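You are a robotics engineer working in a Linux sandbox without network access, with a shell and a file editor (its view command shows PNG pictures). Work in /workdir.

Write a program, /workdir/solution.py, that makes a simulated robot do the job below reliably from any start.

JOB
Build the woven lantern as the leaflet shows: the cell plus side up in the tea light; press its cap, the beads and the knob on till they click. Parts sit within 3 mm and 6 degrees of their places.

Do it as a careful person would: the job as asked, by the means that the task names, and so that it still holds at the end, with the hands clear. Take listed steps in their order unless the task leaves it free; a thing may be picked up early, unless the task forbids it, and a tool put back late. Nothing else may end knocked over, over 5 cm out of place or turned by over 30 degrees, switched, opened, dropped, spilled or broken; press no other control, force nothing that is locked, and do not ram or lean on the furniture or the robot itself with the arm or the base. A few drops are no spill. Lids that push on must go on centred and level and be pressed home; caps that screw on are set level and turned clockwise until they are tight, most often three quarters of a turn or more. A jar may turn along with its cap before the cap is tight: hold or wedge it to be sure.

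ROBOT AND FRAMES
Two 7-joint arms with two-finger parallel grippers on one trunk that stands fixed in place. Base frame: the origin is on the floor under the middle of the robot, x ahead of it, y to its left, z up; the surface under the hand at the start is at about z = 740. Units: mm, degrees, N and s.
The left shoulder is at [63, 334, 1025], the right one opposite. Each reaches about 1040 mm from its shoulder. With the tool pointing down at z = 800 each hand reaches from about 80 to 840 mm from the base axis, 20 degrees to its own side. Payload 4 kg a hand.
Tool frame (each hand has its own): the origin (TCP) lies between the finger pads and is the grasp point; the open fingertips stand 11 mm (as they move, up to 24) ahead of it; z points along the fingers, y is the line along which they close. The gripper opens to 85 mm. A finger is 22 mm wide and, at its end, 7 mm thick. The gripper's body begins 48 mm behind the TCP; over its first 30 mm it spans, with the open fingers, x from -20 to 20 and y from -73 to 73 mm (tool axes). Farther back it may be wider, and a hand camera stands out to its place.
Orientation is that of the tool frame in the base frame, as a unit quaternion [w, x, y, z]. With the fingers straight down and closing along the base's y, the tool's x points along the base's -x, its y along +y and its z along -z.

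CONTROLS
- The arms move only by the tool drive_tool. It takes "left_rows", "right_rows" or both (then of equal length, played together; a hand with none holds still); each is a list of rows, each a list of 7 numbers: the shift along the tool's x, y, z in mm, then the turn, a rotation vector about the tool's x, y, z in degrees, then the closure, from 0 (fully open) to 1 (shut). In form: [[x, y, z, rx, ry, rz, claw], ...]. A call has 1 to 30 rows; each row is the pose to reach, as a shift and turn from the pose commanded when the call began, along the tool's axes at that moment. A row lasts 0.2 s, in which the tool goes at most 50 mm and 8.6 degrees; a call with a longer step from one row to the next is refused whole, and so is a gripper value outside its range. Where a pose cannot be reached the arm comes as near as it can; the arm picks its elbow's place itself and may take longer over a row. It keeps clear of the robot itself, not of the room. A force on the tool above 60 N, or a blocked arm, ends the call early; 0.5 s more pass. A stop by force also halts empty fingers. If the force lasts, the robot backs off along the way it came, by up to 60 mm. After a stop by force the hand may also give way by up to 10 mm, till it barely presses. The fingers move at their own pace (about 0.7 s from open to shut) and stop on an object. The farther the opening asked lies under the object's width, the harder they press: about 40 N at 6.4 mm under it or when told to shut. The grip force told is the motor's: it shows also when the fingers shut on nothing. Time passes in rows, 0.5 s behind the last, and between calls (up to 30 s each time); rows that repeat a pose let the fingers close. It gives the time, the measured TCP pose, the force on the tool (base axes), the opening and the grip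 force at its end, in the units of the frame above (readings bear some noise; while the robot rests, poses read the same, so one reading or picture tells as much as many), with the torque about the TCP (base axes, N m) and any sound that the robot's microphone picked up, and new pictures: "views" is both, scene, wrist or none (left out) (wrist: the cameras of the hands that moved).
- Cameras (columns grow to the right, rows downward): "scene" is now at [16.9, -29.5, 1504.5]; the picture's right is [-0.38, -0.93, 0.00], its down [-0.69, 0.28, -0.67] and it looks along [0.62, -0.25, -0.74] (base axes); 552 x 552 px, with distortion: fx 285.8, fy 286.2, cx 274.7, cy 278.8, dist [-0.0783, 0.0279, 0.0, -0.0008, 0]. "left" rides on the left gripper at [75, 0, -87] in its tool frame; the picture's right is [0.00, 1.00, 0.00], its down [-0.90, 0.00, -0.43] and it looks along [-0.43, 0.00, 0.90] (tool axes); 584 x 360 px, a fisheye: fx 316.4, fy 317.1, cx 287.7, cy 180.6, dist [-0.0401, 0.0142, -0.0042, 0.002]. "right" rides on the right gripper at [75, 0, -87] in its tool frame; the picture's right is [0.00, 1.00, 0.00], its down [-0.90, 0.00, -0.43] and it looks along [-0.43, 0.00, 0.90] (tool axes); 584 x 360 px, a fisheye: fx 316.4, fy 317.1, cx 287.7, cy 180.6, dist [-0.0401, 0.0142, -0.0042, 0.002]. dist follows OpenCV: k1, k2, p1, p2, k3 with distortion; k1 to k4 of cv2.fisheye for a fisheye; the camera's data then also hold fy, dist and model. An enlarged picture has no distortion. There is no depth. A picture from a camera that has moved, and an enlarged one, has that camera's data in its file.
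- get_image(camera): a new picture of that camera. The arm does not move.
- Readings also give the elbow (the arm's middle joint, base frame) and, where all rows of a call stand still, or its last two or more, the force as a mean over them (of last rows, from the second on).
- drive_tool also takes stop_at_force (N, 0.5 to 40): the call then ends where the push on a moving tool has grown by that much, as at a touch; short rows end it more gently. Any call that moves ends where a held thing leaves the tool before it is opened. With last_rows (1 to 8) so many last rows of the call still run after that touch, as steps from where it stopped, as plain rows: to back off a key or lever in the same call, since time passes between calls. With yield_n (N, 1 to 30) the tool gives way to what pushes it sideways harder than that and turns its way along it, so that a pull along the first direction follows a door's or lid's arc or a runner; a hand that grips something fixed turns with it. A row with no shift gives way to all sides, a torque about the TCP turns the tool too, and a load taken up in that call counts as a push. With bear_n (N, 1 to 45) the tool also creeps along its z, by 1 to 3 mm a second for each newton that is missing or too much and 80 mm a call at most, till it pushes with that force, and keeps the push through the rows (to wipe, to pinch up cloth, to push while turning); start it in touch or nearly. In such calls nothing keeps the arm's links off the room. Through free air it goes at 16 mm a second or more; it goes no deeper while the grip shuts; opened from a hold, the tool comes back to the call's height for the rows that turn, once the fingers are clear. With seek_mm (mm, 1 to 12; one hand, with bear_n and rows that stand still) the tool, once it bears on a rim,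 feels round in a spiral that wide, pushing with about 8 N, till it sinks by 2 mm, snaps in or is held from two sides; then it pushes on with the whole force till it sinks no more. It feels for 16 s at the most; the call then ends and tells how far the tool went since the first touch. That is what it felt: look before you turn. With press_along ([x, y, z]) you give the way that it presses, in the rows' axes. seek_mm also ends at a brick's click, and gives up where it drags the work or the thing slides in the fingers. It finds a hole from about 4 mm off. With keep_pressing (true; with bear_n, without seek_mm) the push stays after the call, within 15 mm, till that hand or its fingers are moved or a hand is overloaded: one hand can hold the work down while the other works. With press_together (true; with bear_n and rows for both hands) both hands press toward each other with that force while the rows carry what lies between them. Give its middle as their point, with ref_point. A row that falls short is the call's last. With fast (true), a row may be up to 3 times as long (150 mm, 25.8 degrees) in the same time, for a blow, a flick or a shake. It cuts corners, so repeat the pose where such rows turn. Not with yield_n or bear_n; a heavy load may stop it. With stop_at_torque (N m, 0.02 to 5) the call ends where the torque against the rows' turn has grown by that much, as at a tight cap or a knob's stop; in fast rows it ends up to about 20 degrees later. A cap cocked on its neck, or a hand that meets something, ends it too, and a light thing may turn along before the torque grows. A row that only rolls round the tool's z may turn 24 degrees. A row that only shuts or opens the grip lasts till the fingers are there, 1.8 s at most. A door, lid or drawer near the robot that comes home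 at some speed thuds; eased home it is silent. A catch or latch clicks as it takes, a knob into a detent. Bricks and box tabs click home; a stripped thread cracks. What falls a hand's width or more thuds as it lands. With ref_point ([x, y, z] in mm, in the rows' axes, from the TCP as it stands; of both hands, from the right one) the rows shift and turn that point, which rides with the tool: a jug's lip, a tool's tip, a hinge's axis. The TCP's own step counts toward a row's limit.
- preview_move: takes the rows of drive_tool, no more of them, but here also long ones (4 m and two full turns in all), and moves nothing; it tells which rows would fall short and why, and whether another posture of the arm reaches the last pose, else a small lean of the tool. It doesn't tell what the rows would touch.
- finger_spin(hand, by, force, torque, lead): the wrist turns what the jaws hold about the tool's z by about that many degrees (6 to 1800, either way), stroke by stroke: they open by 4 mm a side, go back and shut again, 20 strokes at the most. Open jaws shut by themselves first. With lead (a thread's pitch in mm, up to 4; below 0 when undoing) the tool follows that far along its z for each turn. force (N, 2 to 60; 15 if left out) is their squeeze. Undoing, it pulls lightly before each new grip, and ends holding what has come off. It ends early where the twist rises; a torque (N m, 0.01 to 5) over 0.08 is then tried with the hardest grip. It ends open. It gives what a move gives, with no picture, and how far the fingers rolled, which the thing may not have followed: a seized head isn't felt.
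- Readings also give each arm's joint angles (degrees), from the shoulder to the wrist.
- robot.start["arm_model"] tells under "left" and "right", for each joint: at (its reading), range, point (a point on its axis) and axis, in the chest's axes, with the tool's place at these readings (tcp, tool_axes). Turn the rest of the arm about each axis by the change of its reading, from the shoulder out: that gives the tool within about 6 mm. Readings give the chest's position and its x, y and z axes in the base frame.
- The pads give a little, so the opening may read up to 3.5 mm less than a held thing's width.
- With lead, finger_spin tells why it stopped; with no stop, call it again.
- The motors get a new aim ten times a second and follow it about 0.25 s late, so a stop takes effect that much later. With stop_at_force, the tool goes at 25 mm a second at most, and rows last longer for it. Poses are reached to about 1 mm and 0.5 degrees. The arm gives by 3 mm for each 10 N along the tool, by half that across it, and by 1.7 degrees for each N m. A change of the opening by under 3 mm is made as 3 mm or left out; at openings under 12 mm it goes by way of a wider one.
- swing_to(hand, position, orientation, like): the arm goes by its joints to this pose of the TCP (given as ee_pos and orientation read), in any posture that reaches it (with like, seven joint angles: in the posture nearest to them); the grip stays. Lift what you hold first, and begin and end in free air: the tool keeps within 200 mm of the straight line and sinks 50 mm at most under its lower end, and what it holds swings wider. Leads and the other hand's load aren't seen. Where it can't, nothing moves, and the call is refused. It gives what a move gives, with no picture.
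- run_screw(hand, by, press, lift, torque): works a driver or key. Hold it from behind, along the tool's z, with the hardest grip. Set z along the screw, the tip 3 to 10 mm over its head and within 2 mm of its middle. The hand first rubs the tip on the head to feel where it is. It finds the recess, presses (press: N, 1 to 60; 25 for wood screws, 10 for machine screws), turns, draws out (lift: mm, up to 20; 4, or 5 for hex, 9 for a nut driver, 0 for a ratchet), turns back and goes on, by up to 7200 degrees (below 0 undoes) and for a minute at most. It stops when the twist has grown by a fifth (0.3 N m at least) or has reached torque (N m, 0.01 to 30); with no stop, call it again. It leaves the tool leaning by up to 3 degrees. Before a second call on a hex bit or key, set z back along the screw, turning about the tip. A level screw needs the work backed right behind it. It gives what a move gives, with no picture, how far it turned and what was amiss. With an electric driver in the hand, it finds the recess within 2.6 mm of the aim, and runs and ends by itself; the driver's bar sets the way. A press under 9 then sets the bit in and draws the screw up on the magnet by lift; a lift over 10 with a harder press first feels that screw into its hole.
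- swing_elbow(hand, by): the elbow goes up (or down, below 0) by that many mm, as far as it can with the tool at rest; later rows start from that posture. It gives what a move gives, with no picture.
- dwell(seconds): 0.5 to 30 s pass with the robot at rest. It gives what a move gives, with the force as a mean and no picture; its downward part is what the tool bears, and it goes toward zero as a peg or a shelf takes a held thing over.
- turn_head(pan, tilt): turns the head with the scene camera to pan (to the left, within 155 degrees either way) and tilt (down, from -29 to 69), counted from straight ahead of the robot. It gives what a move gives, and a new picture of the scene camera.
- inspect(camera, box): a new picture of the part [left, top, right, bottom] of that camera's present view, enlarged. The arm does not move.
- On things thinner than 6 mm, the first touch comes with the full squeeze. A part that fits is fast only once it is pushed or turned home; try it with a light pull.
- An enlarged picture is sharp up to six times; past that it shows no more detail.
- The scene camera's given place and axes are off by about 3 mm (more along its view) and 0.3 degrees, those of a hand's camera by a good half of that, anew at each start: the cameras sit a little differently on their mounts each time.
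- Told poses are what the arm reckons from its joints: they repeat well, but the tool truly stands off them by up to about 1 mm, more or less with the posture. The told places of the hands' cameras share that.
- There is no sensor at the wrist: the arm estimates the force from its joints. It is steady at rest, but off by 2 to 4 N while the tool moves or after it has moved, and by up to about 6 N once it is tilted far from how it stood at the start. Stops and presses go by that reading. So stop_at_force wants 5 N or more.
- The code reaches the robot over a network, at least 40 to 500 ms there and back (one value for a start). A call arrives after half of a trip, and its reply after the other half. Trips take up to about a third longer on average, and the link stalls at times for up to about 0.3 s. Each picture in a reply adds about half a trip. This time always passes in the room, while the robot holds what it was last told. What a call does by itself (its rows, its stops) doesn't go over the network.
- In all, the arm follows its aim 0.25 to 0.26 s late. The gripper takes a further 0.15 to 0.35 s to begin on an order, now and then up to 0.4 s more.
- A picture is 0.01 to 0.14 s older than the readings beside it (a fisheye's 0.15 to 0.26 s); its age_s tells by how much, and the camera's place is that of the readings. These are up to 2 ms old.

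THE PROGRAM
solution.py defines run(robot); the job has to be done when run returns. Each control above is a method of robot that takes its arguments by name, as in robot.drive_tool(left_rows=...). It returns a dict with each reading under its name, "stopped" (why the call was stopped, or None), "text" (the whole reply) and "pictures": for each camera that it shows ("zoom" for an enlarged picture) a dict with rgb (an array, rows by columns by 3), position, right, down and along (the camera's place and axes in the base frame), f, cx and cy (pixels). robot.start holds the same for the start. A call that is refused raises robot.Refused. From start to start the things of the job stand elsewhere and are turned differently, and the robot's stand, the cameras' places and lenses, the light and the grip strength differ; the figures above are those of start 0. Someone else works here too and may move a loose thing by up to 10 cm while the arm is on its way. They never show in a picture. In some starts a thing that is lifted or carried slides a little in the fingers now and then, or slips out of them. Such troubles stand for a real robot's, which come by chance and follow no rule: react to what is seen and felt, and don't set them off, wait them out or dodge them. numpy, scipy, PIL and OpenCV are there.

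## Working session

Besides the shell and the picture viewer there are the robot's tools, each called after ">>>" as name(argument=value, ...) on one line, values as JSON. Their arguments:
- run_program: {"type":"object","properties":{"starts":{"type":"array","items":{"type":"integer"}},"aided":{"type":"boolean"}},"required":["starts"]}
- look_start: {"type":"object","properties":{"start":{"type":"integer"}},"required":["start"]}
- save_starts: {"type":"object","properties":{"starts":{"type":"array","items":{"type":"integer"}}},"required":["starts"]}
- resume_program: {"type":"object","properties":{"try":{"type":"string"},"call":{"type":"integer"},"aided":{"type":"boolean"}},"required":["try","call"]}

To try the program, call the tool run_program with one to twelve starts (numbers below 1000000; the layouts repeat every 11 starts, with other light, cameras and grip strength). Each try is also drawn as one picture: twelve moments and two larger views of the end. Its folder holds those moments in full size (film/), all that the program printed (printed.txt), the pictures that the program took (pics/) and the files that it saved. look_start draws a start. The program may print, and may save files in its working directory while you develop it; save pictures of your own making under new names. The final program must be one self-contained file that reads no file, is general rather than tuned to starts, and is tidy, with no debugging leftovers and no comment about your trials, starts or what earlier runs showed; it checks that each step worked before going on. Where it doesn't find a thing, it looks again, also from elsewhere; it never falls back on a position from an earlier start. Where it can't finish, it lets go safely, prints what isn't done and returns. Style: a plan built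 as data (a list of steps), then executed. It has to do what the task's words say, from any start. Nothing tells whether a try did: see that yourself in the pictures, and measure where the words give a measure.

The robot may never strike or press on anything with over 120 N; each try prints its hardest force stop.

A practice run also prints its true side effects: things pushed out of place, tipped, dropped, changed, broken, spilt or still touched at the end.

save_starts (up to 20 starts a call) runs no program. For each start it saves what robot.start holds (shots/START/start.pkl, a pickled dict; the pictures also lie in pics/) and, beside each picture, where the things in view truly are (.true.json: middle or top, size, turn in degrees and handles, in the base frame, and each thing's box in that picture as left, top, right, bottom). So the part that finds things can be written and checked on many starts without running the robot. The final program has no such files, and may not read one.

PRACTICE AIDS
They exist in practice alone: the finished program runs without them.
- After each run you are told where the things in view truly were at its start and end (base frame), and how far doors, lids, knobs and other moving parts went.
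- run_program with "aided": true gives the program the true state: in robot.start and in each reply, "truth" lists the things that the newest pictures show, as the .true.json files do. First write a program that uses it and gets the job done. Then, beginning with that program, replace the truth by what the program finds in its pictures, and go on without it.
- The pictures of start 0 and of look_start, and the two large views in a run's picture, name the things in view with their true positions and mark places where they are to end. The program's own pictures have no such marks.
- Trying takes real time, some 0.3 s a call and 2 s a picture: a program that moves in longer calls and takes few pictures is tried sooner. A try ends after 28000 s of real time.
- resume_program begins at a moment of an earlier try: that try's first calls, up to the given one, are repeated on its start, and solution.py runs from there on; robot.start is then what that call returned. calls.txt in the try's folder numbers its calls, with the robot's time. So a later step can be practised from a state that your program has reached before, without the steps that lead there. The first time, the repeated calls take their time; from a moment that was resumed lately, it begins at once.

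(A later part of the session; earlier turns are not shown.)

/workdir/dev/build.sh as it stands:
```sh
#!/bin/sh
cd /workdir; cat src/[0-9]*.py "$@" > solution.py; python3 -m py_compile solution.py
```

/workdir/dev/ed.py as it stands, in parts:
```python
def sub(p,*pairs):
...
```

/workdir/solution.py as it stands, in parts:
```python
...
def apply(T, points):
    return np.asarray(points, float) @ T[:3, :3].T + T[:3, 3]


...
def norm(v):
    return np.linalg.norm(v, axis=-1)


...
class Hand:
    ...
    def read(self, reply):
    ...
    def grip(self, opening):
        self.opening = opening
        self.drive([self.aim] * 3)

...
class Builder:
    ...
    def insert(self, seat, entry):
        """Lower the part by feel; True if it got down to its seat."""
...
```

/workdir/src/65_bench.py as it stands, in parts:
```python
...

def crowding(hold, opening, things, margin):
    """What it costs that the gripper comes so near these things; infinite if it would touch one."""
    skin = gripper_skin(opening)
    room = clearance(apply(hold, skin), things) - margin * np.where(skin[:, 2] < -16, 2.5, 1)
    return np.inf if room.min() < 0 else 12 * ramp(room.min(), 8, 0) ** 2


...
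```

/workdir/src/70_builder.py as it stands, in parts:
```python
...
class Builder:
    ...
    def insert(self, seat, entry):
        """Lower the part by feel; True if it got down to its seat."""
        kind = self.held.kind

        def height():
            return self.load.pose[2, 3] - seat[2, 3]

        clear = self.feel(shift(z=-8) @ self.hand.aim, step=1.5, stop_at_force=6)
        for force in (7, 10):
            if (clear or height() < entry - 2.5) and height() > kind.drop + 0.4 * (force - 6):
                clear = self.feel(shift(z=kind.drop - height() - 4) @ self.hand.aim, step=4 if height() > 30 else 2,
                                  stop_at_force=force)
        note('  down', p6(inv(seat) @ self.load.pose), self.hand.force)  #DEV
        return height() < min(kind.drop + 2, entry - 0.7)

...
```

```bash
cd /workdir && cat src/30_vision.py src/40_hand.py
```

```text
# ---------------------------------------------------------------- pictures and fitting

class View:
    """A picture with its camera; mount is the correction to the camera's told pose."""

    def __init__(self, picture, mount=np.eye(4)):
        self.rgb = np.ascontiguousarray(picture["rgb"], np.uint8)
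        self.told = pose(picture["position"])
        axes = np.column_stack([picture["right"], picture["down"], picture["along"]])
        self.told[:3, :3] = Rotation.from_matrix(axes).as_matrix()
        self.camera = self.told @ mount
        self.focal = np.array([picture["f"], picture.get("fy") or picture["f"]])
        self.centre = np.array([picture["cx"], picture["cy"]])
        self.model, self.dist = picture.get("model"), picture.get("dist")
        self._slopes = {}

    @property
    def eye(self):
        return self.camera[:3, 3]

    def project(self, points):
        local = (np.asarray(points, float) - self.eye) @ self.camera[:3, :3]
        flat = local[..., :2] / np.maximum(local[..., 2:], 1e-3)
        if self.model:
            r, k = np.maximum(norm(flat)[..., None], 1e-9), self.dist
            if self.model == "fisheye":
                t = np.arctan(r)
                flat = flat * t * (1 + k[0] * t ** 2 + k[1] * t ** 4 + k[2] * t ** 6 + k[3] * t ** 8) / r
            else:
                flat = flat * (1 + k[0] * r ** 2 + k[1] * r ** 4)
        return flat * self.focal + self.centre

    def contains(self, pixels, border=3):
        size = np.array(self.rgb.shape[1::-1])
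        return ((pixels >= border) & (pixels <= size - 1 - border)).all(axis=-1)

    def slopes(self, blur):
        """The gradients of the three colours along columns and rows, scaled so that a step gives its height."""
        if blur not in self._slopes:
            tones = cv2.GaussianBlur(self.rgb.astype(np.float32), (0, 0), blur)
            gain = np.sqrt(2 * np.pi * (blur ** 2 + 1)) / 8 * 140 / (40 + tones.mean(axis=2, keepdims=True))
            self._slopes[blur] = [(cv2.Sobel(tones, cv2.CV_32F, *way) * gain).astype(np.float32)
                                  for way in ((1, 0), (0, 1))]
        return self._slopes[blur]

    def normals(self, points, tangents):
        along = unit(self.project(points + 0.1 * tangents) - self.project(points))
        return np.column_stack([-along[:, 1], along[:, 0]])

    def edge_score(self, pixels, normals, blur):
        """How much the picture looks like an edge with these normals at these pixels, from 0 to 1."""
        gx, gy = (sample(g, pixels) for g in self.slopes(blur))
        nx, ny = normals[:, :1].astype(np.float32), normals[:, 1:].astype(np.float32)
        step = (norm(gx * nx + gy * ny) - 1.5 * norm(gy * nx - gx * ny)).clip(0)
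        return step / (step + 30)

    def match(self, points, tangents, reach):
        """For each model edge point, the nearest clear edge along its normal: pixels, normals, weights."""
        pixels, normals = self.project(points), self.normals(points, tangents)
        along = np.column_stack([normals[:, 1], -normals[:, 0]])
        offsets = np.arange(-reach - 1, reach + 1.1, 0.5)
        profile = 0
        for aside in (-2, 0, 2):
            where = (pixels + aside * along)[:, None] + offsets[:, None] * normals[:, None]
            gx, gy = (sample(g, where, cv2.INTER_CUBIC) for g in self.slopes(1.0))
            profile = profile + (gx * normals[:, None, :1] + gy * normals[:, None, 1:]) / 3
        step = norm(profile)
        before, here, after = step[:, :-4], step[:, 2:-2], step[:, 4:]
        peak = (here >= step[:, 1:-3]) & (here > step[:, 3:-1]) & (here > 10)
        merit = peak * here / (here + 40) * np.exp(-0.5 * (offsets[2:-2] / (0.7 * reach)) ** 2)
        index = np.arange(len(points)), merit.argmax(axis=1)
        a, b, c = before[index], here[index], after[index]
        found = offsets[2:-2][index[1]] + np.clip(0.5 * (c - a) / np.maximum(2 * b - a - c, 1e-6), -0.5, 0.5)
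        return pixels + found[:, None] * normals, normals, (merit[index] > 0) * b / (b + 40)


def sample(image, pixels, method=cv2.INTER_LINEAR):
    pixels = np.clip(pixels, -1e4, 1e4).astype(np.float32)
    return cv2.remap(image, pixels[..., 0], pixels[..., 1], method)


def visible_edges(shape, T, view, others=()):
    """The edge points and directions of a shape at T, in its own frame, that nothing hides in this view."""
    eye = apply(inv(T), view.eye)
    points, tangents = shape.edges(eye)
    world = apply(T, points)
    shown = view.contains(view.project(world)) & ~shape.hides(points, eye, -0.15)
    shown &= norm(np.cross(tangents, unit(eye - points))) > 0.12
    for other, U in others:
        shown &= ~other.hides(apply(inv(U), world), apply(inv(U), view.eye), 0.3)
    return points[shown], tangents[shown]


def moved(T, change):
    return T @ pose(change[:3], change[3:])


def search_pose(shape, posed, spread, views, others):
    """The change of the guessed pose, within about twice the spread, that puts most edges on edges."""
    clouds, guess = [], posed(np.zeros(6))
    for view in views:
        points, tangents = visible_edges(shape, guess, view, others)
        thin = slice(None, None, len(points) // 160 + 1)
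        points, tangents = points[thin], tangents[thin]
        if len(points):
            pixels = view.project(apply(guess, points))
            rates = np.array([view.project(apply(posed(0.1 * axis), points)) - pixels
                              for axis in np.eye(6)]) / 0.1
            clouds.append((view, pixels, view.normals(apply(guess, points), tangents @ guess[:3, :3].T), rates))
    if not clouds:
        return np.zeros(6)
    gain = np.sqrt(np.mean(np.concatenate([norm(c[3]) ** 2 for c in clouds], axis=1), axis=1)) + 1e-6
    random = np.random.default_rng(0)
    changes = random.uniform(-2, 2, (4000, 6)) * spread
    changes[:800] *= 0.4
    for blur, keep, copies in ((3.0, 60, 25), (2.0, 30, 30), (1.5, 15, 30), (1.0, 1, 0)):
        score = sum(view.edge_score(pixels + np.tensordot(changes, rates, 1), normals, blur).sum(axis=1)
                    for view, pixels, normals, rates in clouds)
        score *= 1 - 0.01 * ((changes / np.maximum(spread, 1e-6)) ** 2).sum(axis=1)
        best = changes[np.argsort(-score)[:keep]]
        scatter = random.normal(size=(keep * copies, 6)) * np.minimum(0.5 * spread, 0.8 * blur / gain)
        changes = np.vstack([best, np.repeat(best, copies, axis=0) + scatter])
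    return changes[0]


def misfit(view, points, match):
    """Weighted, softly limited distances in pixels of projected points from their matched edges."""
    pixels, normals, weights = match
    gap = ((view.project(points) - pixels) * normals).sum(axis=1)
    return weights * np.sign(gap) * np.sqrt(np.log1p(gap ** 2))


def agreement(view, points, tangents):
    """Which model edge points have an edge of the picture close by."""
    if not len(points):
        return np.zeros(0, bool)
    pixels, _, weights = view.match(points, tangents, 4)
    slack = np.maximum(1.2, 0.25 * view.focal[0] / norm(points - view.eye))
    return (weights > 0.25) & (norm(pixels - view.project(points)) < slack)


def fit(shape, guess, spread, views, others=(), pivot=None):
    """The pose of a shape near a guess, and the share of its edges that the pictures bear out.

    spread tells how unsure the guess is along and about the axes of the pivot (if none, the shape's own);
    others are the shapes that may hide it."""
    pivot = guess if pivot is None else pivot
    from_pivot = inv(pivot) @ guess

    def posed(values):
        return moved(pivot, values) @ from_pivot

    spread = np.array(spread, float)
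    free = spread > 0
    change = search_pose(shape, posed, spread, views, others)
    for reach in (6, 4, 3):
        T = posed(change)
        edges = [(view, *visible_edges(shape, T, view, others)) for view in views]
        edges = [edge for edge in edges if len(edge[1])]
        if sum(len(points) for _, points, _ in edges) < 12:
            return guess, 0.0
        matches = [view.match(apply(T, points), tangents @ T[:3, :3].T, reach) for view, points, tangents in edges]

        def residuals(values):
            change[free] = values
            U = posed(change)
            return np.concatenate([values / spread[free]] + [
                0.5 * misfit(view, apply(U, points), match) for (view, points, _), match in zip(edges, matches)])

        change[free] = least_squares(residuals, change[free], x_scale=spread[free], max_nfev=15).x
    T = posed(change)
    borne = [agreement(view, apply(T, points), tangents @ T[:3, :3].T) for view, points, tangents in edges]
    return T, float(np.concatenate(borne).mean())


# ---------------------------------------------------------------- the hands

WIDEST = 85.0
PLAY, RELEASE = 13.0, 10.0     # how much wider than a part the fingers open, to take it and to let it go
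CAMERA_AT = np.array([75.0, 0.0, -87.0])
CAMERA_ALONG = np.array([-0.432, 0.0, 0.902])
WRIST_BEHIND = 310.0
UPPER_ARM, FOREARM, ARM_LENGTH = 421.0, 314.0, 724.0


def tool(position, yaw=180.0, tilt=0.0):
    """A tool pose, fingers down. At yaw 180 the camera is on the far side; tilt swings the fingers toward it."""
    return pose(position, (0, 0, yaw)) @ turned(y=180 + tilt)


def heading(T):
    """The yaw of a tool pose, counted the way that the right wrist can turn."""
    return (yaw_of(T) + 200) % 360 - 20


def fingertips(width):
    """How far the fingertips stand ahead of the TCP at this opening."""
    return float(np.sqrt(57.1 ** 2 - (width / 2 - 5.5) ** 2)) - 32.6


def gripper_solids(width):
    """The corners of the convex pieces of the fingers, the gripper's body with the wrist, and the camera."""
    tip, gap = fingertips(width), width / 2
    boxes = [((-40, 40), (-43, 43), (-330, -100)), ((-20, 20), (-30, 30), (-100, -48)),
             ((60, 100), (-17, 17), (-120, -84)), ((-54, -30), (-17, 17), (-122, -84))]
    links = ((gap + 1, tip - 37), (gap + 29, tip - 44), (gap + 33, tip - 50), (63 + gap / 3, -62), (40, -95), (3, -80))
    solids = []
    for s in (-1, 1):
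        boxes += [((-11, 11), (s * gap, s * (gap + 7)), (tip - 38, tip)),
                  ((-8, 8), (s * (gap + 6), s * (gap + 14)), (tip - 40, tip - 6))]
        solids.append([(x, s * y, z) for x in (-19, 19) for y, z in links])
    return [np.array(corners, float) for corners in solids + [list(product(*box)) for box in boxes]]


def gripper_shape(width):
    shape = Shape()
    for corners in gripper_solids(width):
        shape.solid(corners)
    return shape


@lru_cache(maxsize=None)
def gripper_skin(width):
    """Points on the outside of the gripper and the wrist, in the tool frame."""
    clouds = []
    for corners in gripper_solids(width):
        pitch = 3.0 if corners[:, 2].max() > 0 else 7.0 if corners[:, 2].min() > -200 else 14.0
        for a, b, c in corners[ConvexHull(corners).simplices]:
            u, v = np.meshgrid(*[np.linspace(0, 1, int(norm(end - a) / pitch) + 2) for end in (b, c)])
            u, v = u[u + v < 1.001, None], v[u + v < 1.001, None]
            clouds.append(a + u * (b - a) + v * (c - a))
    return np.unique(np.vstack(clouds).round(1), axis=0)


class Hand:
    """One arm with its gripper and camera, moved by poses in the base frame."""

    def __init__(self, robot, side):
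        self.robot, self.side = robot, side
        start = robot.start
        self.shoulder = np.add(start["chest position"], start["arm_model"][side]["point"][1])
        self.mount = np.eye(4)
        self.clicks = 0
        self.read(start)
        self.aim = self.pose
        self.opening = min(self.width, WIDEST)
        self.lens = View(start["pictures"][side])
        self.camera_on_tool = inv(self.pose) @ self.lens.told

    def read(self, reply):
        w, x, y, z = reply[self.side + "_orientation"]
        self.pose = pose(reply[self.side + "_ee_pos"], Rotation.from_quat([x, y, z, w]).as_rotvec(degrees=True))
        self.force = np.array(reply[self.side + "_contact_force"], float)
        self.width = reply[self.side + "_width"]
        self.joints = np.array(reply[self.side + "_joint angles"], float)
        self.stopped = reply["stopped"] or ("out of reach" if "out of reach" in reply["text"] else None)
        self.clicks += "snap" in str(reply.get("heard"))
        devread(self, reply)  #DEV

    def drive(self, poses, **options):
        """Run one call through these poses."""
        claw = float(np.clip(1 - self.opening / WIDEST, 0, 1))
        steps = [inv(self.aim) @ T for T in poses]
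        rows = [[*map(float, step[:3, 3]), *map(float, turn_of(step)), claw] for step in steps]
        self.read(self.robot.drive_tool(**{self.side + "_rows": rows}, **options))
        off = norm(self.pose[:3, 3] - poses[-1][:3, 3]) + norm(turn_of(inv(self.pose) @ poses[-1]))
        pushed = norm(self.force) > 5
        if self.stopped or "bear_n" in options or (off > 3.5 and not pushed):
            self.aim = self.pose
        else:
            self.aim = poses[-1] if pushed else between(poses[-1], self.pose, 0.4)

    def move(self, *waypoints, step=40.0, **options):
        """Go straight from waypoint to waypoint, by at most step mm a row. False if something stopped it."""
        poses, here = [], self.aim
        for goal in waypoints:
            count = int(np.ceil(max(norm(goal[:3, 3] - here[:3, 3]) / step, norm(turn_of(inv(here) @ goal)) / 8, 1)))
            poses += [between(here, goal, (k + 1) / count) for k in range(count)]
            here = goal
        for first in range(0, len(poses), 29):
            part = poses[first:first + 29]
            self.drive(part + part[-1:], **options)
            if self.stopped:
                return False
            if first + 29 < len(poses) and norm(self.aim[:3, 3] - part[-1][:3, 3]) > 3:
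                return False
            if first + 29 < len(poses):
                self.aim = part[-1]
        return True

    def settle(self, goal, points=((0, 0, 20),), within=0.3):
        """Approach the goal anew, which beats the arm's dead band, until these points of the tool frame are there."""
        for _ in range(6):
            off = apply(self.pose, points) - apply(goal, points)
            if self.stopped or (norm(off[:, :2]).max() < within and np.abs(off[:, 2]).max() < 0.7):
                return
            self.drive([shift(0, 1.5, 3) @ goal] * 2 + [goal] * 2)
        note('   unsettled', off.round(2).tolist())  #DEV

    def raise_elbow(self):
        if abs(self.joints[2]) > 30:
            self.read(self.robot.swing_elbow(hand=self.side, by=200))
            self.aim, self.stopped = self.pose, None
            note('   elbow', self.joints)  #DEV

    def spare_reach(self, T):
        return ARM_LENGTH - norm(apply(T, (0, 0, -WRIST_BEHIND)) - self.shoulder)

    def can_take_up(self, T):
        """Whether the arm gets to this pose with its elbow up and no joint near its end."""
        span = apply(T, (0, 0, -WRIST_BEHIND)) - self.shoulder
        if not (norm(span) <= ARM_LENGTH and norm(span[:2]) > 250 and 50 <= heading(T) <= 310):
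            return False
        droop = np.arccos((FOREARM ** 2 + span @ span - UPPER_ARM ** 2) / (2 * FOREARM * norm(span)))
        droop -= np.arcsin(unit(span)[2])
        forearm = np.cos(droop) * unit(span * (1, 1, 0)) - np.sin(droop) * UP
        return forearm @ T[:3, 2] > np.cos(np.radians(110))

    def within_reach(self, T):
        """T, drawn in toward the shoulder at the same height if it lies too far out."""
        while self.spare_reach(T) < 0:
            T = pose(2 * unit((self.shoulder - apply(T, (0, 0, -WRIST_BEHIND))) * (1, 1, 0))) @ T
        return T

    def grip(self, opening):
        self.opening = opening
        self.drive([self.aim] * 3)

    def picture(self):
        return View(self.robot.get_image(camera=self.side)["pictures"][self.side], self.mount)

    def enlarged(self, points, margin=10.0):
        """An enlarged picture that shows these points and margin mm around them."""
        self.lens.camera = self.pose @ self.camera_on_tool @ self.mount
        points = np.atleast_2d(points)
        size = np.array(self.lens.rgb.shape[1::-1])
        pixels = np.clip(self.lens.project(points), 0, size)
        low, high = pixels.min(axis=0), pixels.max(axis=0)
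        half = max(48, (high - low).max() / 2 + margin * self.lens.focal[0] / norm(points - self.lens.eye).min())
        middle = np.clip((low + high) / 2, np.minimum(half, size / 2), size - np.minimum(half, size / 2))
        box = np.concatenate([np.maximum(middle - half, 0), np.minimum(middle + half, size)])
        reply = self.robot.inspect(camera=self.side, box=[int(round(v)) for v in box])
        return View(reply["pictures"]["zoom"], self.mount)
```

```bash
cd /workdir && cat src/50_survey.py dev/hooks.py dev/core.py dev/lg.sh dev/ed.py
```

```text
# ---------------------------------------------------------------- finding things on the table

def colour_maps(rgb, grey):
    """How much each pixel looks like each material, given the colour of the dark table top."""
    tones = cv2.GaussianBlur(rgb.astype(np.float32), (0, 0), 0.6) / grey.mean()
    cast = (grey / grey.mean()) ** (1 - 0.55 * ramp(tones.mean(axis=2, keepdims=True), 1.0, 2.5))
    tones = (tones / cast).astype(np.float32)
    hue, _, value = cv2.split(cv2.cvtColor(tones, cv2.COLOR_RGB2HSV))
    tint = np.ptp(tones, axis=2) / (value + 0.25)
    hue = wrap(hue - 120) + 120
    ground = np.maximum(cv2.morphologyEx(cv2.blur(value, (9, 9)), cv2.MORPH_OPEN, np.ones((45, 45))), 0.8)

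    def band(low, high, soft):
        return ramp(hue, low - soft, low) * ramp(hue, high + soft, high)

    return {
        "table": ramp(tint, 0.24, 0.14) * ramp(value, 2.0, 1.7),
        "white": ramp(tint, 0.2, 0.12) * ramp(value / ground, 1.4, 1.8),
        "plain": ramp(tint, 0.18, 0.1),
        "wood": band(24, 50, 10) * ramp(tint, 0.1, 0.2),
        "gold": band(38, 56, 8) * ramp(tint, 0.3, 0.45),
        "straw": band(46, 72, 8) * ramp(tint, 0.04, 0.1),
        "red": band(-20, 6, 8) * ramp(tint, 0.25, 0.45),
        "blue": band(200, 235, 15) * ramp(tint, 0.2, 0.35),
        "dark": ramp(value, 1.9, 1.2),
    }


def disc(outer, inner=0.0):
    return lambda x, y: (np.hypot(x, y) <= outer) & (np.hypot(x, y) >= inner)


def block(half_x, half_y, at_x=0.0, at_y=0.0):
    """A rectangle, or its mirror images about both axes."""
    return lambda x, y: (np.abs(np.abs(x) - at_x) <= half_x) & (np.abs(np.abs(y) - at_y) <= half_y)


def border(half_x, half_y, width):
    return lambda x, y: block(half_x + width, half_y + width)(x, y) & ~block(half_x, half_y)(x, y)


# What a thing shows from above: its period of turn (0 if round) and layers of (height, material, outline).
LOOKS = {
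    "base": (90, [(26, "wood", block(56, 56)), (26, "dark", block(4, 4, 46, 46)), (20, "free", border(68, 68, 5)),
                  (24, "solid", border(50, 50, 7))]),
    "frame": (90, [(8, "wood", border(33, 33, 23)), (8, "free", block(28, 28)), (8, "free", border(60, 60, 4)),
                   (7, "solid", border(52, 52, 4))]),
    "post rack": (90, [(17, "solid", block(42, 42)), (17, "free", border(49, 49, 5)), (18, "wood", block(42, 42)),
                       (110, "solid", block(5, 5, 27, 27)), (110, "free", border(40, 40, 8))]),
    "card rack": (180, [(20, "solid", block(56, 128)), (20, "free", border(64, 133, 5)), (21, "wood", block(56, 128)),
                         (20, "solid", border(55, 124, 5))]),
    "tea light": (0, [(13, "white", disc(16, 6)), (8, "free", disc(27, 22)), (20, "plain", disc(4)),
                      (8, "solid", disc(17, 7))]),
    "cap": (0, [(11, "white", disc(17, 9)), (8, "free", disc(27, 22)), (20, "wood", disc(3))]),
    "cell": (0, [(19, "plain", disc(10)), (4, "wood", disc(17, 14)), (4, "free", disc(26, 21)), (4, "solid", disc(17))]),
    "shade": (0, [(69, "straw", disc(28, 25)), (68, "solid", disc(28, 25)), (68, "free", disc(37, 32))]),
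    "bead": (0, [(8, "gold", disc(7.5)), (8, "free", disc(16, 12)), (8, "solid", disc(7.5))]),
    "knob": (0, [(10, "red", disc(9.5)), (10, "free", disc(19, 15)), (10, "solid", disc(9.5))]),
}


class Survey:
    """Maps of the table, made from wide pictures of the right hand's camera."""

    CELL = 2.0

    def __init__(self, views, unhidden, shoulder):
        self.views, self.unhidden = views, unhidden
        self.xs = shoulder[0] + np.arange(160, 840, self.CELL)
        self.ys = shoulder[1] + np.arange(-580, 400, self.CELL)
        self.colours = []
        for view in views:
            tones = view.rgb[unhidden > 0.5].astype(np.float32)
            low, high = np.percentile(tones.sum(axis=1), [15, 50])
            grey = np.median(tones[(tones.sum(axis=1) >= low) & (tones.sum(axis=1) <= high)], axis=0)
            self.colours.append(colour_maps(view.rgb, grey))
        self._layers = {}

    def seen(self, points, material):
        """How much these points look like a material; "free" if any view shows the table through them."""
        if material == "solid":
            return 1 - self.seen(points, "free")
        total, weight = np.zeros(points.shape[:-1], np.float32), 1e-12
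        for view, colours in zip(self.views, self.colours):
            pixels = view.project(points)
            shown = sample(self.unhidden, pixels)
            if material == "free":
                total = np.maximum(total, shown * sample(colours["table"], pixels))
            else:
                steep = shown * unit(view.eye - points)[..., 2] ** 16
                total, weight = total + steep * sample(colours[material], pixels), weight + steep
        return total if material == "free" else (total / weight).astype(np.float32)

    def layer(self, height, material):
        if (height, material) not in self._layers:
            points = np.stack(np.meshgrid(self.xs, self.ys, [TABLE + height], indexing="ij"), axis=-1)[:, :, 0]
            self._layers[height, material] = self.seen(points, material)
        return self._layers[height, material]

    def find(self, name, least=0.55):
        """The places on the table that look like this thing, as (score, pose), the best first."""
        period, layers = LOOKS[name]
        x, y = np.meshgrid(*[np.arange(-160, 161, self.CELL)] * 2, indexing="ij")
        best = best_yaw = np.zeros((len(self.xs), len(self.ys)))
        for yaw in np.arange(0, period or 1, 3.0):
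            c, s = np.cos(np.radians(yaw)), np.sin(np.radians(yaw))
            shares = []
            for height, material, outline in layers:
                kernel = outline(c * x + s * y, c * y - s * x).astype(np.float32)
                shares.append(cv2.filter2D(self.layer(height, material), -1, kernel / kernel.sum(),
                                           borderType=cv2.BORDER_CONSTANT))
            score = np.exp(np.log(np.clip(shares, 1e-3, 1)).mean(axis=0))
            best, best_yaw = np.maximum(best, score), np.where(score > best, yaw, best_yaw)
        best = cv2.GaussianBlur(best, (0, 0), 0.6)
        found = []
        while best.max() > least and len(found) < 8:
            i, j = np.unravel_index(best.argmax(), best.shape)
            found.append((float(best[i, j]), pose((self.xs[i], self.ys[j], TABLE), (0, 0, best_yaw[i, j]))))
            cv2.circle(best, (int(j), int(i)), 25 if period else 8, 0, -1)
        return found

    def card_in(self, slot):
        """The kind and colour of the card that stands in this slot of the rack, or None."""
        rims = {"panel": [(x, 0, 103) for x in range(-36, 37, 6)],
                "arch": [(47 * np.sin(a), 0, 11 + 47 * np.cos(a)) for a in np.linspace(-1, 1, 13)]}
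        scores = {}
        for kind, rim in rims.items():
            points = apply(slot, np.array(rim) + np.arange(-3, 3.1, 1.0)[:, None, None] * (0, 1, 0))
            pixels = [view.project(points) for view in self.views]
            near = sorted((k for k in range(len(pixels)) if sample(self.unhidden, pixels[k]).min() > 0.5),
                          key=lambda k: norm(self.views[k].eye - slot[:3, 3]))[:4]
            for colour in ("red", "blue"):
                scores[kind, colour] = min((sample(self.colours[k][colour], pixels[k]).max(axis=0).mean()
                                            for k in near), default=0)
        best = max(scores, key=lambda key: scores[key] + 0.2 * (key[0] == "panel"))
        note('   slot', slot[:2, 3].round(), best, np.round(list(scores.values()), 2))  #DEV
        return best if scores[best] > 0.3 else None

    @cached_property
    def heights(self):
        """How high things stand on each cell of the map, at the most."""
        levels = np.array([5, 12, 20, 30, 45, 60, 75, 90, 105, 120, 135, 150, 170, 190, 210])
        solid = np.array([self.layer(level, "solid") > 0.5 for level in levels[:-1]])
        grounded = solid & (solid.cumsum(axis=0) >= 0.7 * np.arange(1, len(levels))[:, None, None])
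        return (grounded * levels[1:, None, None]).max(axis=0).astype(np.float32)

    def cells(self, points):
        """The columns and rows of the map that lie under these points."""
        return (np.asarray(points)[..., 1::-1] - (self.ys[0], self.xs[0])) / self.CELL


def unhidden_pixels(hand):
    """1 where the hand's camera sees past its own open fingers."""
    lens = hand.lens
    lens.camera = hand.camera_on_tool
    mask = np.ones(lens.rgb.shape[:2], np.float32)
    for s in (-1, 1):
        for ys, zs, half in (((41, 58), (-30, 12), 12), ((0, 78), (-70, -44), 21), ((36, 78), (-50, -25), 21)):
            corners = [(x, s * y, z) for x in (-half, half) for y in np.linspace(*ys, 5) for z in zs]
            cv2.fillConvexPoly(mask, cv2.convexHull(lens.project(corners).astype(np.int32)), 0)
    return cv2.erode(mask, np.ones((17, 17)), borderValue=0)




import pickle as _pk, os as _os, time as _tm
from PIL import Image as _Im
np.set_printoptions(precision=2, suppress=True, linewidth=200)
_S = dict(n=0, t=0, calls=0)
RESUME = None
ONLY = None
def p6(T): return np.r_[T[:3, 3], turn_of(T)].round(2)
def note(*a):
    with open('log.txt', 'a') as f: print('%4d %4.0f' % (_S['calls'], _S['t']), *a, file=f)
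def devread(hand, reply):
    _S['t'] = reply['time']; _S['j'] = reply[hand.side + '_joint angles']
    for l in reply['text'].split('\n'):
        if not l.startswith(('time', 'left_', 'right_', 'chest', 'head pan', 'right joints allow', 'left joints allow')):
            note('    >', l[:60] if 'changed by as much' in l else l[:300])
def show(tag, views, items, others=()):
    ims = []
    for view in views:
        im = view.rgb.copy()
        for shape, T in items:
            p, t = visible_edges(shape, T, view, others)
            if not len(p): continue
            ok = agreement(view, apply(T, p), t @ T[:3, :3].T)
            for (u, v), k in zip(view.project(apply(T, p)), ok):
                cv2.circle(im, (int(u * 16), int(v * 16)), 14, (0, 255, 0) if k else (255, 0, 255), -1, cv2.LINE_AA, 4)
        c = np.zeros((584, 584, 3), 'u1'); c[:im.shape[0], :im.shape[1]] = im[:584, :584]
        ims.append(c)
    _S['n'] += 1
    name = 'o%03d_%s' % (_S['n'], tag.replace(' ', '_'))
    _Im.fromarray(np.hstack(ims)).save(name + '.jpg', quality=90)
def _mk(cls, d):
    o = cls.__new__(cls); o.__dict__.update(d); return o
class _P(_pk.Pickler):
    def persistent_id(self, o):
        if isinstance(o, (Kind, Shape, type)):
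            for k, v in globals().items():
                if v is o and (not isinstance(o, type) or o.__module__ == Kind.__module__): return ('g', k)
        if type(o).__name__ == '_Counted': return ('robot',)
        if isinstance(o, View): return ('view', {k: v for k, v in o.__dict__.items() if k != '_slopes'})
        if isinstance(o, Survey):
            if not hasattr(o, '_name'):
                o._name = 'sv%d.pkl' % _S['calls']
            if not _os.path.exists(o._name):
                with open(o._name, 'wb') as f: _P(f).dump((o.views, o.unhidden, (o.xs[0] - 160, o.ys[0] + 580)))
            return ('survey', o._name)
class _U(_pk.Unpickler):
    def persistent_load(self, p):
        if p[0] == 'g': return globals()[p[1]]
        if p[0] == 'robot': return _S.get('robot')
        if p[0] == 'view': return _mk(View, dict(p[1], _slopes={}))
        return Survey(*_U(open(_S['folder'] + '/' + p[1], 'rb')).load())
def checkpoint(b, step):
    name = step if isinstance(step, str) else 'ck%d' % PLAN.index(step)
    with open(name + '.pkl', 'wb') as f: _P(f).dump((b, _S['calls']))
def restore(robot, folder, k):
    _S['robot'], _S['folder'] = robot, folder
    b, _S['calls'] = _U(open(f'{folder}/{k if isinstance(k, str) else "ck%d" % k}.pkl', 'rb')).load()
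    return b
class _Counted:
    def __init__(self, robot): self._r = robot
    def __getattr__(self, name):
        v = getattr(self._r, name)
        if name in ('start', 'Refused'): return v
        def call(**k):
            _S['calls'] += 1
            r = v(**k)
            if name == 'drive_tool':
                side = 'right' if 'right_rows' in k else 'left'
                with open('moves.txt', 'a') as f: print(_S['calls'], side[0], len(k[side + '_rows']), np.round(k[side + '_rows'][-1], 2).tolist(), {a: b for a, b in k.items() if 'rows' not in a}, r[side + '_ee_pos'], r[side + '_contact_force'], r[side + '_width'], r[side + '_joint angles'], file=f)
            return r
        return call
def resume(robot):
    robot = _Counted(robot)
    if RESUME:
        builder, steps = restore(robot, *RESUME), PLAN[RESUME[1]:]
    else:
        builder, steps = Builder(robot), PLAN
    return builder, ([s for s in steps if PLAN.index(s) in ONLY] if ONLY else steps)
import glob,json,sys,time
from PIL import Image
for _f in sorted(glob.glob('/workdir/src/[0-9]*.py')): exec(compile(open(_f).read(),_f,'exec'))
note=lambda *a:print(*a)
show=devread=lambda *a,**k:None
np.set_printoptions(precision=2,suppress=True,linewidth=170)
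def loadpic(path):
    path=path.replace('.png','')
    d=json.load(open(path+'.json'))
    d['rgb']=np.array(Image.open(path+'.png').convert('RGB'))
    return d
def rundir(run): return glob.glob(f'/workdir/runs/{run:03d}_*')[0]
def V(run,n,mount=np.eye(4)):
    return View(loadpic(glob.glob(rundir(run)+f'/pics/{n:03d}_*.png')[0]),mount)
def overlay(view,items,others=(),sc=1):
    im=cv2.resize(view.rgb,None,fx=sc,fy=sc,interpolation=cv2.INTER_CUBIC)
    for shape,T in items:
        p,t=visible_edges(shape,T,view,others)
        if not len(p): continue
        ok=agreement(view,apply(T,p),t@T[:3,:3].T)
        for (u,v),k in zip(view.project(apply(T,p)),ok):
            cv2.circle(im,(int(((u+.5)*sc-.5)*16),int(((v+.5)*sc-.5)*16)),16,(0,255,0) if k else (255,0,255),-1,cv2.LINE_AA,4)
    return im
def save(ims,cols,out='/tmp/m.png',sc=1):
    if sc!=1: ims=[cv2.resize(i,None,fx=sc,fy=sc,interpolation=cv2.INTER_AREA if sc<1 else cv2.INTER_CUBIC) for i in ims]
    h=max(i.shape[0] for i in ims);w=max(i.shape[1] for i in ims)
    W=np.zeros((h*((len(ims)+cols-1)//cols),w*cols,3),'u1')
    for k,i in enumerate(ims): W[h*(k//cols):h*(k//cols)+i.shape[0],w*(k%cols):w*(k%cols)+i.shape[1]]=i
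    Image.fromarray(W).save(out)
def rect(view,o,ex,ey,hx,hy,s,grid=10,gamma=1):
    o,ex,ey=map(lambda a:np.array(a,float),(o,ex,ey))
    a,b=np.meshgrid(np.arange(-hx*s,hx*s+1)/s,-np.arange(-hy*s,hy*s+1)/s)
    im=sample(view.rgb,view.project(o+a[...,None]*ex+b[...,None]*ey),cv2.INTER_CUBIC)
    im=(255*(im/255.)**gamma).astype('u1')
    ov=im.copy()
    if grid:
        for g in np.arange(-(hx//grid)*grid,hx+.1,grid): cv2.line(ov,(int((g+hx)*s),0),(int((g+hx)*s),9999),(0,255,255),1)
        for g in np.arange(-(hy//grid)*grid,hy+.1,grid): cv2.line(ov,(0,int((hy-g)*s)),(9999,int((hy-g)*s)),(0,255,255),1)
        im=cv2.addWeighted(im,.7,ov,.3,0)
        for g in np.arange(-(hx//grid)*grid,hx+.1,grid): cv2.putText(im,'%g'%g,(int((g+hx)*s),12),0,.4,(0,255,0))
        for g in np.arange(-(hy//grid)*grid,hy+.1,grid): cv2.putText(im,'%g'%g,(0,int((hy-g)*s)),0,.4,(0,255,0))
    return im
def p6(T): return np.r_[T[:3,3],turn_of(T)].round(2)
M0=pose((-.70,.42,1.45),(-.11,-.045,0))
def fitdims(make,dims,T,views,dof=(0,1),others=(),reaches=(8,5,3,3)):
    x=np.r_[np.zeros(len(dof)),dims].astype(float);n=len(dof)
    def TT(x):
        c=np.zeros(6);c[list(dof)]=x[:n];return moved(T,c)
    for reach in reaches:
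        s=make(*x[n:]);U=TT(x);data=[]
        for v in views:
            eye=apply(inv(U),v.eye);p,t=s.edges(eye);w=apply(U,p)
            k=v.contains(v.project(w))&~s.hides(p,eye,-.15)
            for o,W in others: k&=~o.hides(apply(inv(W),w),apply(inv(W),v.eye),.3)
            data.append((v,eye,k,v.match(w[k],t[k]@U[:3,:3].T,reach)))
        def res(y):
            s=make(*y[n:]);return np.concatenate([misfit(v,apply(TT(y),s.edges(eye)[0][k]),m) for v,eye,k,m in data]+[(y-x)*.05])
        x=least_squares(res,x,diff_step=None,jac=lambda y:np.array([(res(y+.01*e)-res(y))/.01 for e in np.eye(len(y))]).T,max_nfev=10).x
    print(p6(TT(x)),x[n:]);return make(*x[n:]),TT(x)

import pickle,os
exec(open('/workdir/dev/hooks.py').read())
note=lambda *a:print(*a)
def ck(folder,k=None):
    if k is None: k=max(int(f.split('ck')[-1][:-4]) for f in glob.glob(folder+'/ck*.pkl'))
    return restore(None,folder,k)
def pics(folder,what='zoom'):
    b=ck(folder); out=[]
    for f in sorted(glob.glob(folder+f'/pics/*_{what}.png'),key=lambda f:int(os.path.basename(f).split('_')[0])):
        p=loadpic(f); left=p['position'][1]>0 and p['along'][2]>-.6
        v=View(p,(b.watcher if left else b.hand).mount); v.left=left; v.name=os.path.basename(f); out.append(v)
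    return out
def mosaic(sv,z=0):
    P=np.stack(np.meshgrid(sv.xs,sv.ys,[TABLE+z],indexing='ij'),-1)[:,:,0]; t=0;w=1e-12
    for v in sv.views:
        px=v.project(P); s=(sample(sv.unhidden,px)*unit(v.eye-P)[...,2]**40)[...,None]; t=t+s*sample(v.rgb,px); w=w+s
    return (t/w).astype('u1')[::-1,::-1]
def grey(a,m=1): return np.dstack([(255*np.clip(a/m,0,1)).astype('u1')[::-1,::-1]]*3)
#!/bin/sh
# compact log
sed -E 's/ +/ /g; s/\[ /[/g; s/ \]/]/g' "$@" | grep -v 'stopped in row.*changed'
def sub(p,*pairs):
    s=open(p).read()
    for a,b in zip(pairs[::2],pairs[1::2]):
        if isinstance(a,tuple):
            i=s.index(a[0]); j=s.index(a[1],i) if a[1] else len(s); s=s[:i]+b+s[j:]
        else:
            assert a in s,a; s=s.replace(a,b)
    open(p,'w').write(s)
```

```bash
cd /workdir && python3 - <<'E'
import sys; sys.path.insert(0,'dev')
from ed import sub
sub('src/65_bench.py','def crowding(','''def gripped_point(kind, in_hand):
    """Where the pads meet a part that has this pose in the tool frame."""
    return min(apply(in_hand, [grip[0] for grip in kind.grips]), key=lambda point: norm(point - (0, 0, 15)))


def crowding(''')
E
cat > dev/undef.py <<'E'
import ast,builtins,sys,symtable
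src=open(sys.argv[1]).read()
top=symtable.symtable(src,'s','exec')
defined={s.get_name() for s in top.get_symbols() if s.is_assigned() or s.is_imported() or s.is_namespace()}|set(dir(builtins))
used=set()
def walk(t):
    for s in t.get_symbols():
        if s.is_referenced() and (s.is_global() or t is top):
            used.add(s.get_name())
            if s.get_name() not in defined: print('undefined',s.get_name(),'in',t.get_name())
        if t.get_type()=='function' and s.is_local() and s.is_assigned() and not s.is_referenced() and s.get_name()!='_' and not any(s.get_name() in [x.get_name() for x in c.get_symbols()] for c in t.get_children()): print('unused local',s.get_name(),'in',t.get_name())
    for c in t.get_children(): walk(c)
walk(top)
print('unused globals',sorted(n for n in defined-set(dir(builtins))-used))
tree=ast.parse(src)
attrs={n.attr for n in ast.walk(tree) if isinstance(n,ast.Attribute)}
for c in ast.walk(tree):
    if isinstance(c,ast.ClassDef):
        for f in c.body:
            if isinstance(f,ast.FunctionDef) and f.name not in attrs and not f.name.startswith('__'): print('unused method',c.name,f.name)
E
dev/build.sh dev/hooks.py; python3 dev/undef.py solution.py
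```

```text
unused local a in tube
unused local b in tube
unused local angle in edges
unused local k in arch_shape
unused local gain in slopes
unused local reach in fit
unused local U in residuals
unused local links in gripper_solids
unused local pitch in gripper_skin
unused local claw in drive
unused local points in card_in
unused local s in unhidden_pixels
unused local ys in unhidden_pixels
unused local zs in unhidden_pixels
unused local posts in __init__
unused local foot in find_bounds
unused local raised in candidates
unused local clutter in choose_hold
unused local T in residuals
unused local turn in travel
unused globals ['BEAD', '_tm', 'run']
unused method _P persistent_id
unused method _U persistent_load
```

>>> run_program(starts=[2,5])

```text
start 2: the program ran to its end; ended at 377 s after 251 calls; force stops 0; side effects: ln cell is still touched; picture: runs/016_start2/film.png
truly, at the start (base frame, mm): tea light body middle [484.0, -157.0, 747.0], turned 40.0 degrees; coin cell middle [520.0, -227.0, 756.0], turned -90.0 degrees; paper shade middle [426.0, -375.0, 775.0], turned 24.0 degrees; grooved post middle [718.0, -141.0, 812.0], turned -90.0 degrees; grooved post middle [772.0, -141.0, 812.0], turned -90.0 degrees; grooved post middle [718.0, -195.0, 812.0], turned -90.0 degrees; grooved post middle [772.0, -195.0, 812.0], turned -90.0 degrees; red woven panel middle [616.0, -627.0, 795.0], turned -90.0 degrees; blue woven panel middle [662.0, -628.0, 795.0], turned -90.0 degrees; red woven panel middle [754.0, -627.0, 795.0], turned -90.0 degrees; blue woven panel middle [708.0, -627.0, 795.0], turned -90.0 degrees; top frame middle [777.0, -398.0, 744.0], turned -87.0 degrees; red card arch middle [525.0, -627.0, 774.0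], turned -90.0 degrees; blue card arch middle [571.0, -627.0, 778.0], turned -90.0 degrees; flame cap middle [642.0, -211.0, 755.0], turned 73.0 degrees; gold bead middle [466.0, -277.0, 749.0], turned -25.0 degrees
truly, at the end (base frame, mm): tea light body middle [625.0, -417.0, 773.0], turned 43.0 degrees; coin cell middle [624.0, -417.0, 795.0], turned -90.0 degrees; paper shade middle [426.0, -375.0, 775.0], turned 24.0 degrees; grooved post middle [718.0, -141.0, 812.0], turned -90.0 degrees; grooved post middle [772.0, -141.0, 812.0], turned -90.0 degrees; grooved post middle [718.0, -195.0, 812.0], turned -90.0 degrees; grooved post middle [772.0, -195.0, 812.0], turned -90.0 degrees; red woven panel middle [616.0, -627.0, 795.0], turned -90.0 degrees; blue woven panel middle [662.0, -628.0, 795.0], turned -90.0 degrees; red woven panel middle [754.0, -627.0, 795.0], turned -90.0 degrees; blue woven panel middle [708.0, -627.0, 795.0], turned -90.0 degrees; top frame middle [777.0, -398.0, 744.0], turned -87.0 degrees; red card arch middle [525.0, -627.0, 774.0], turned -90.0 degrees; blue card arch middle [571.0, -627.0, 778.0], turned -90.0 degrees; flame cap middle [642.0, -211.0, 755.0], turned 73.0 degrees; gold bead middle [466.0, -277.0, 749.0], turned -25.0 degrees
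cell: the cell doesn't go into its seat
cell: the cell doesn't go into its seat
cell: the cell doesn't go into its seat
Stopped: the cell could not be fitted

start 5: the program ran to its end; ended at 328 s after 201 calls; force stops 0; side effects: none; picture: runs/016_start5/film.png
truly, at the start (base frame, mm): tea light body middle [702.0, -305.0, 747.0], turned 15.0 degrees; coin cell middle [520.0, -227.0, 756.0], turned -90.0 degrees; paper shade middle [343.0, -356.0, 775.0], turned 143.0 degrees; grooved post middle [718.0, -140.0, 812.0], turned -90.0 degrees; grooved post middle [772.0, -140.0, 812.0], turned -90.0 degrees; grooved post middle [718.0, -194.0, 812.0], turned -90.0 degrees; grooved post middle [772.0, -194.0, 812.0], turned -90.0 degrees; red woven panel middle [617.0, -627.0, 795.0], turned -90.0 degrees; blue woven panel middle [663.0, -627.0, 795.0], turned -90.0 degrees; red woven panel middle [755.0, -627.0, 795.0], turned -90.0 degrees; blue woven panel middle [709.0, -627.0, 795.0], turned -90.0 degrees; top frame middle [775.0, -404.0, 744.0], turned -87.0 degrees; red card arch middle [525.0, -627.0, 774.0], turned -90.0 degrees; blue card arch middle [571.0, -627.0, 778.0], turned -90.0 degrees; flame cap middle [493.0, -292.0, 755.0], turned 167.0 degrees; gold bead middle [487.0, -509.0, 749.0], turned -125.0 degrees
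truly, at the end (base frame, mm): tea light body middle [626.0, -417.0, 773.0], turned 16.0 degrees; coin cell middle [626.0, -418.0, 778.0], turned -101.0 degrees; paper shade middle [343.0, -356.0, 775.0], turned 143.0 degrees; grooved post middle [718.0, -140.0, 812.0], turned -90.0 degrees; grooved post middle [772.0, -140.0, 812.0], turned -90.0 degrees; grooved post middle [718.0, -194.0, 812.0], turned -90.0 degrees; grooved post middle [772.0, -194.0, 812.0], turned -90.0 degrees; red woven panel middle [617.0, -627.0, 795.0], turned -90.0 degrees; blue woven panel middle [663.0, -627.0, 795.0], turned -90.0 degrees; red woven panel middle [755.0, -627.0, 795.0], turned -90.0 degrees; blue woven panel middle [709.0, -627.0, 795.0], turned -90.0 degrees; top frame middle [775.0, -404.0, 744.0], turned -87.0 degrees; red card arch middle [525.0, -627.0, 774.0], turned -90.0 degrees; blue card arch middle [571.0, -627.0, 778.0], turned -90.0 degrees; flame cap middle [493.0, -292.0, 755.0], turned 167.0 degrees; gold bead middle [487.0, -509.0, 749.0], turned -125.0 degrees
cell: the cell doesn't go into its seat
cell: the cell has slipped out of the fingers
cell: no cell was found
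Stopped: the cell could not be fitted
```

```bash
cd /workdir && dev/lg.sh runs/016_start5/log.txt | grep -v slot | head -70; grep -n "def insert" -A28 /tmp/src_v1/*.py | cut -d- -f3- | head -50; grep -n "^CELL\|^TEA\|^CAP" /tmp/src_v1/*.py
```

```text
 37 65 calib view [627.38 -416.32 769.79 0.01 -0.17 -0.01] 0.97
 37 65 calib view [623.86 -414.45 769.88 0.03 0.02 -0.01] 1.0
 37 65 calib view [626.25 -419.98 769.47 -0.12 -0.04 0.] 0.94
 37 65 calib view [626.32 -416.23 770.7 -0.01 -0.08 0.03] 0.99
 37 65 calibrated [0.84 -0.59 4.74 -0.32 0.07 -0. -3.63 -2.26 0.06 0.03]
 37 65 STEP tea light
 37 65 hold [702.7 -301.1 739.92 0. 0. 0.] yaw 180 tilt 0 cost 5.9 [0. 0. 11.]
 40 77 look [702.58 -304.64 740.02 0. 0. 0.] 0.91
 43 83 gripped 36.9 [0.5 0.8 0.6]
 49 93 lantern [0.3 -0.08 0.02] 0.97 [-0.63 0.74 1.31] 0.94
 49 93 held change [0.34 -0.12 -0.32 -0.03 -0.1 -0.] 0.8 w 36.9
 55 104 down [0.59 -0.19 4.51 -0.03 -0.01 -0.05] [-0.4 1.4 0.8]
 59 108 seated [0.18 0.02 -0.05 -0.1 -0. 0.] 0.86
 59 108 STEP cell
 59 108 hold [520.7 -229.1 753.92 0. 0. 0.] yaw 180 tilt 0 cost 7.4 [0. 0. 11.]
 62 115 look [520.04 -227.4 753.78 0. 0. 0.] 0.95
 65 120 gripped 24.4 [2.1 0.4 -1.]
 70 126 lantern [-0.2 0.06 -0.01] 0.81 [-0.25 0.56 0.46] 0.93
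 70 126 held change [0.55 0.03 -0.71 0.02 0.82 -0.] 0.75 w 24.4
 74 134 down [0.61 -0.41 3.71 -0.21 -0.36 -0.15] [1.7 1.8 0.3]
 77 136 lantern [0.14 0.17 0.03] 0.93 [-0.35 0.1 0.3] 0.94
 77 136 held change [0.03 -0.15 0.64 0. 0.45 -0.] 0.75 w 24.4
 79 141 down [1.19 0.02 3.06 0.03 -0.7 -0.06] [0.1 1.4 0.]
 82 142 lantern [-0.07 -0.12 0.01] 0.93 [0.01 0.23 0.04] 0.93
 82 142 held change [-0.08 -0.05 -0.17 0.02 0.19 -0.] 0.77 w 24.4
 87 152 down [0.6 -0.69 3.53 -0.18 -0.2 -0.07] [0.7 0.1 1.1]
 90 154 lantern [-0.06 -0.13 -0.01] 0.91 [0.06 0.17 0.02] 0.95
 90 154 held change [-0.06 0.1 -0.04 0.02 0.03 -0.] 0.77 w 24.4
 93 160 down [0.56 0.32 3.47 0.18 0.23 -0.17] [0.8 1.9 1.]
 96 162 lantern [0.02 -0.02 -0.01] 0.91 [-0.06 0.04 0.03] 0.95
 96 162 held change [0.32 0. -0.1 0.01 0.05 -0.] 0.78 w 24.4
 99 168 down [0.88 0.09 3.36 -0.14 -0.28 -0.16] [-1.9 1.3 2.]
 102 170 lantern [0.08 0.14 -0.] 0.9 [-0.13 -0.1 -0.02] 0.94
 102 170 held change [-0.07 -0.11 0.24 0.01 0. -0.] 0.74 w 24.4
 104 174 down [-0.17 0.05 3.32 0.22 0.06 0.29] [-1. 2.8 -0.4]
 107 176 lantern [-0.02 -0.09 -0.01] 0.91 [0.07 0.1 -0.01] 0.94
 107 176 held change [-0.06 0.08 -0.3 0.02 -0.01 -0.] 0.79 w 24.4
 111 184 down [0.2 -1.25 3.72 0.23 0.3 -0.15] [-1.2 0. 2.3]
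 114 186 lantern [0.17 0.15 0.01] 0.98 [-0.15 -0.13 0.02] 0.95
 114 186 held change [0.17 0.03 0.23 0.01 0.1 -0.] 0.78 w 24.4
 116 191 down [0.6 0.71 3.29 -0.09 -0.25 0.3] [0.1 0.1 0.5]
 119 192 lantern [0.04 0.03 -0.] 0.92 [-0.06 -0.03 -0.05] 0.94
 119 192 held change [-0.06 -0.13 -0.24 0.02 0.02 -0.] 0.72 w 24.4
 121 197 down [1.39 -0.75 3.63 -0.08 -0.28 -0.16] [-0.8 2.6 2.2]
 124 198 lantern [0.13 -0.16 0.02] 0.91 [-0.09 0.1 0.02] 0.95
 124 198 held change [0.07 0.01 0.27 0.01 0.1 -0.] 0.78 w 24.4
 128 206 down [-0.46 0.47 3.16 -0.07 0.08 0.05] [0.8 0.9 0.6]
 129 208 TROUBLE the cell doesn't go into its seat
 131 212 > stopped in row 6 (right hand): the held thing left the tool; the commanded pose is now the measured one
 131 212 TROUBLE the cell has slipped out of the fingers
 152 243 hold [520.04 -227.4 753.78 0. 0. 0.] yaw 180 tilt 0 cost 7.4 [0. 0. 11.]
 155 253 look [523.83 -227.97 753.69 0. 0. 0.] 0.13
 175 280 hold [520.04 -227.4 753.78 0. 0. 0.] yaw 120 tilt 0 cost 8.3 [0. 0. 11.]
 178 290 look [521.43 -230.83 753.69 0. 0. 0.] 0.13
 198 317 hold [520.04 -227.4 753.78 0. 0. 0.] yaw 180 tilt 0 cost 7.4 [0. 0. 11.]
 201 328 look [524.32 -227.82 753.68 0. 0. 0.] 0.13
 201 328 TROUBLE no cell was found
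```

```bash
cd /workdir && python3 - <<'E'
import sys; sys.path.insert(0,'dev')
from ed import sub
sub('src/70_builder.py','return height() < min(kind.drop + 2, entry - 0.7)','return height() < kind.drop + 2.2')
E
dev/build.sh dev/hooks.py
```

```text
(no output)
```

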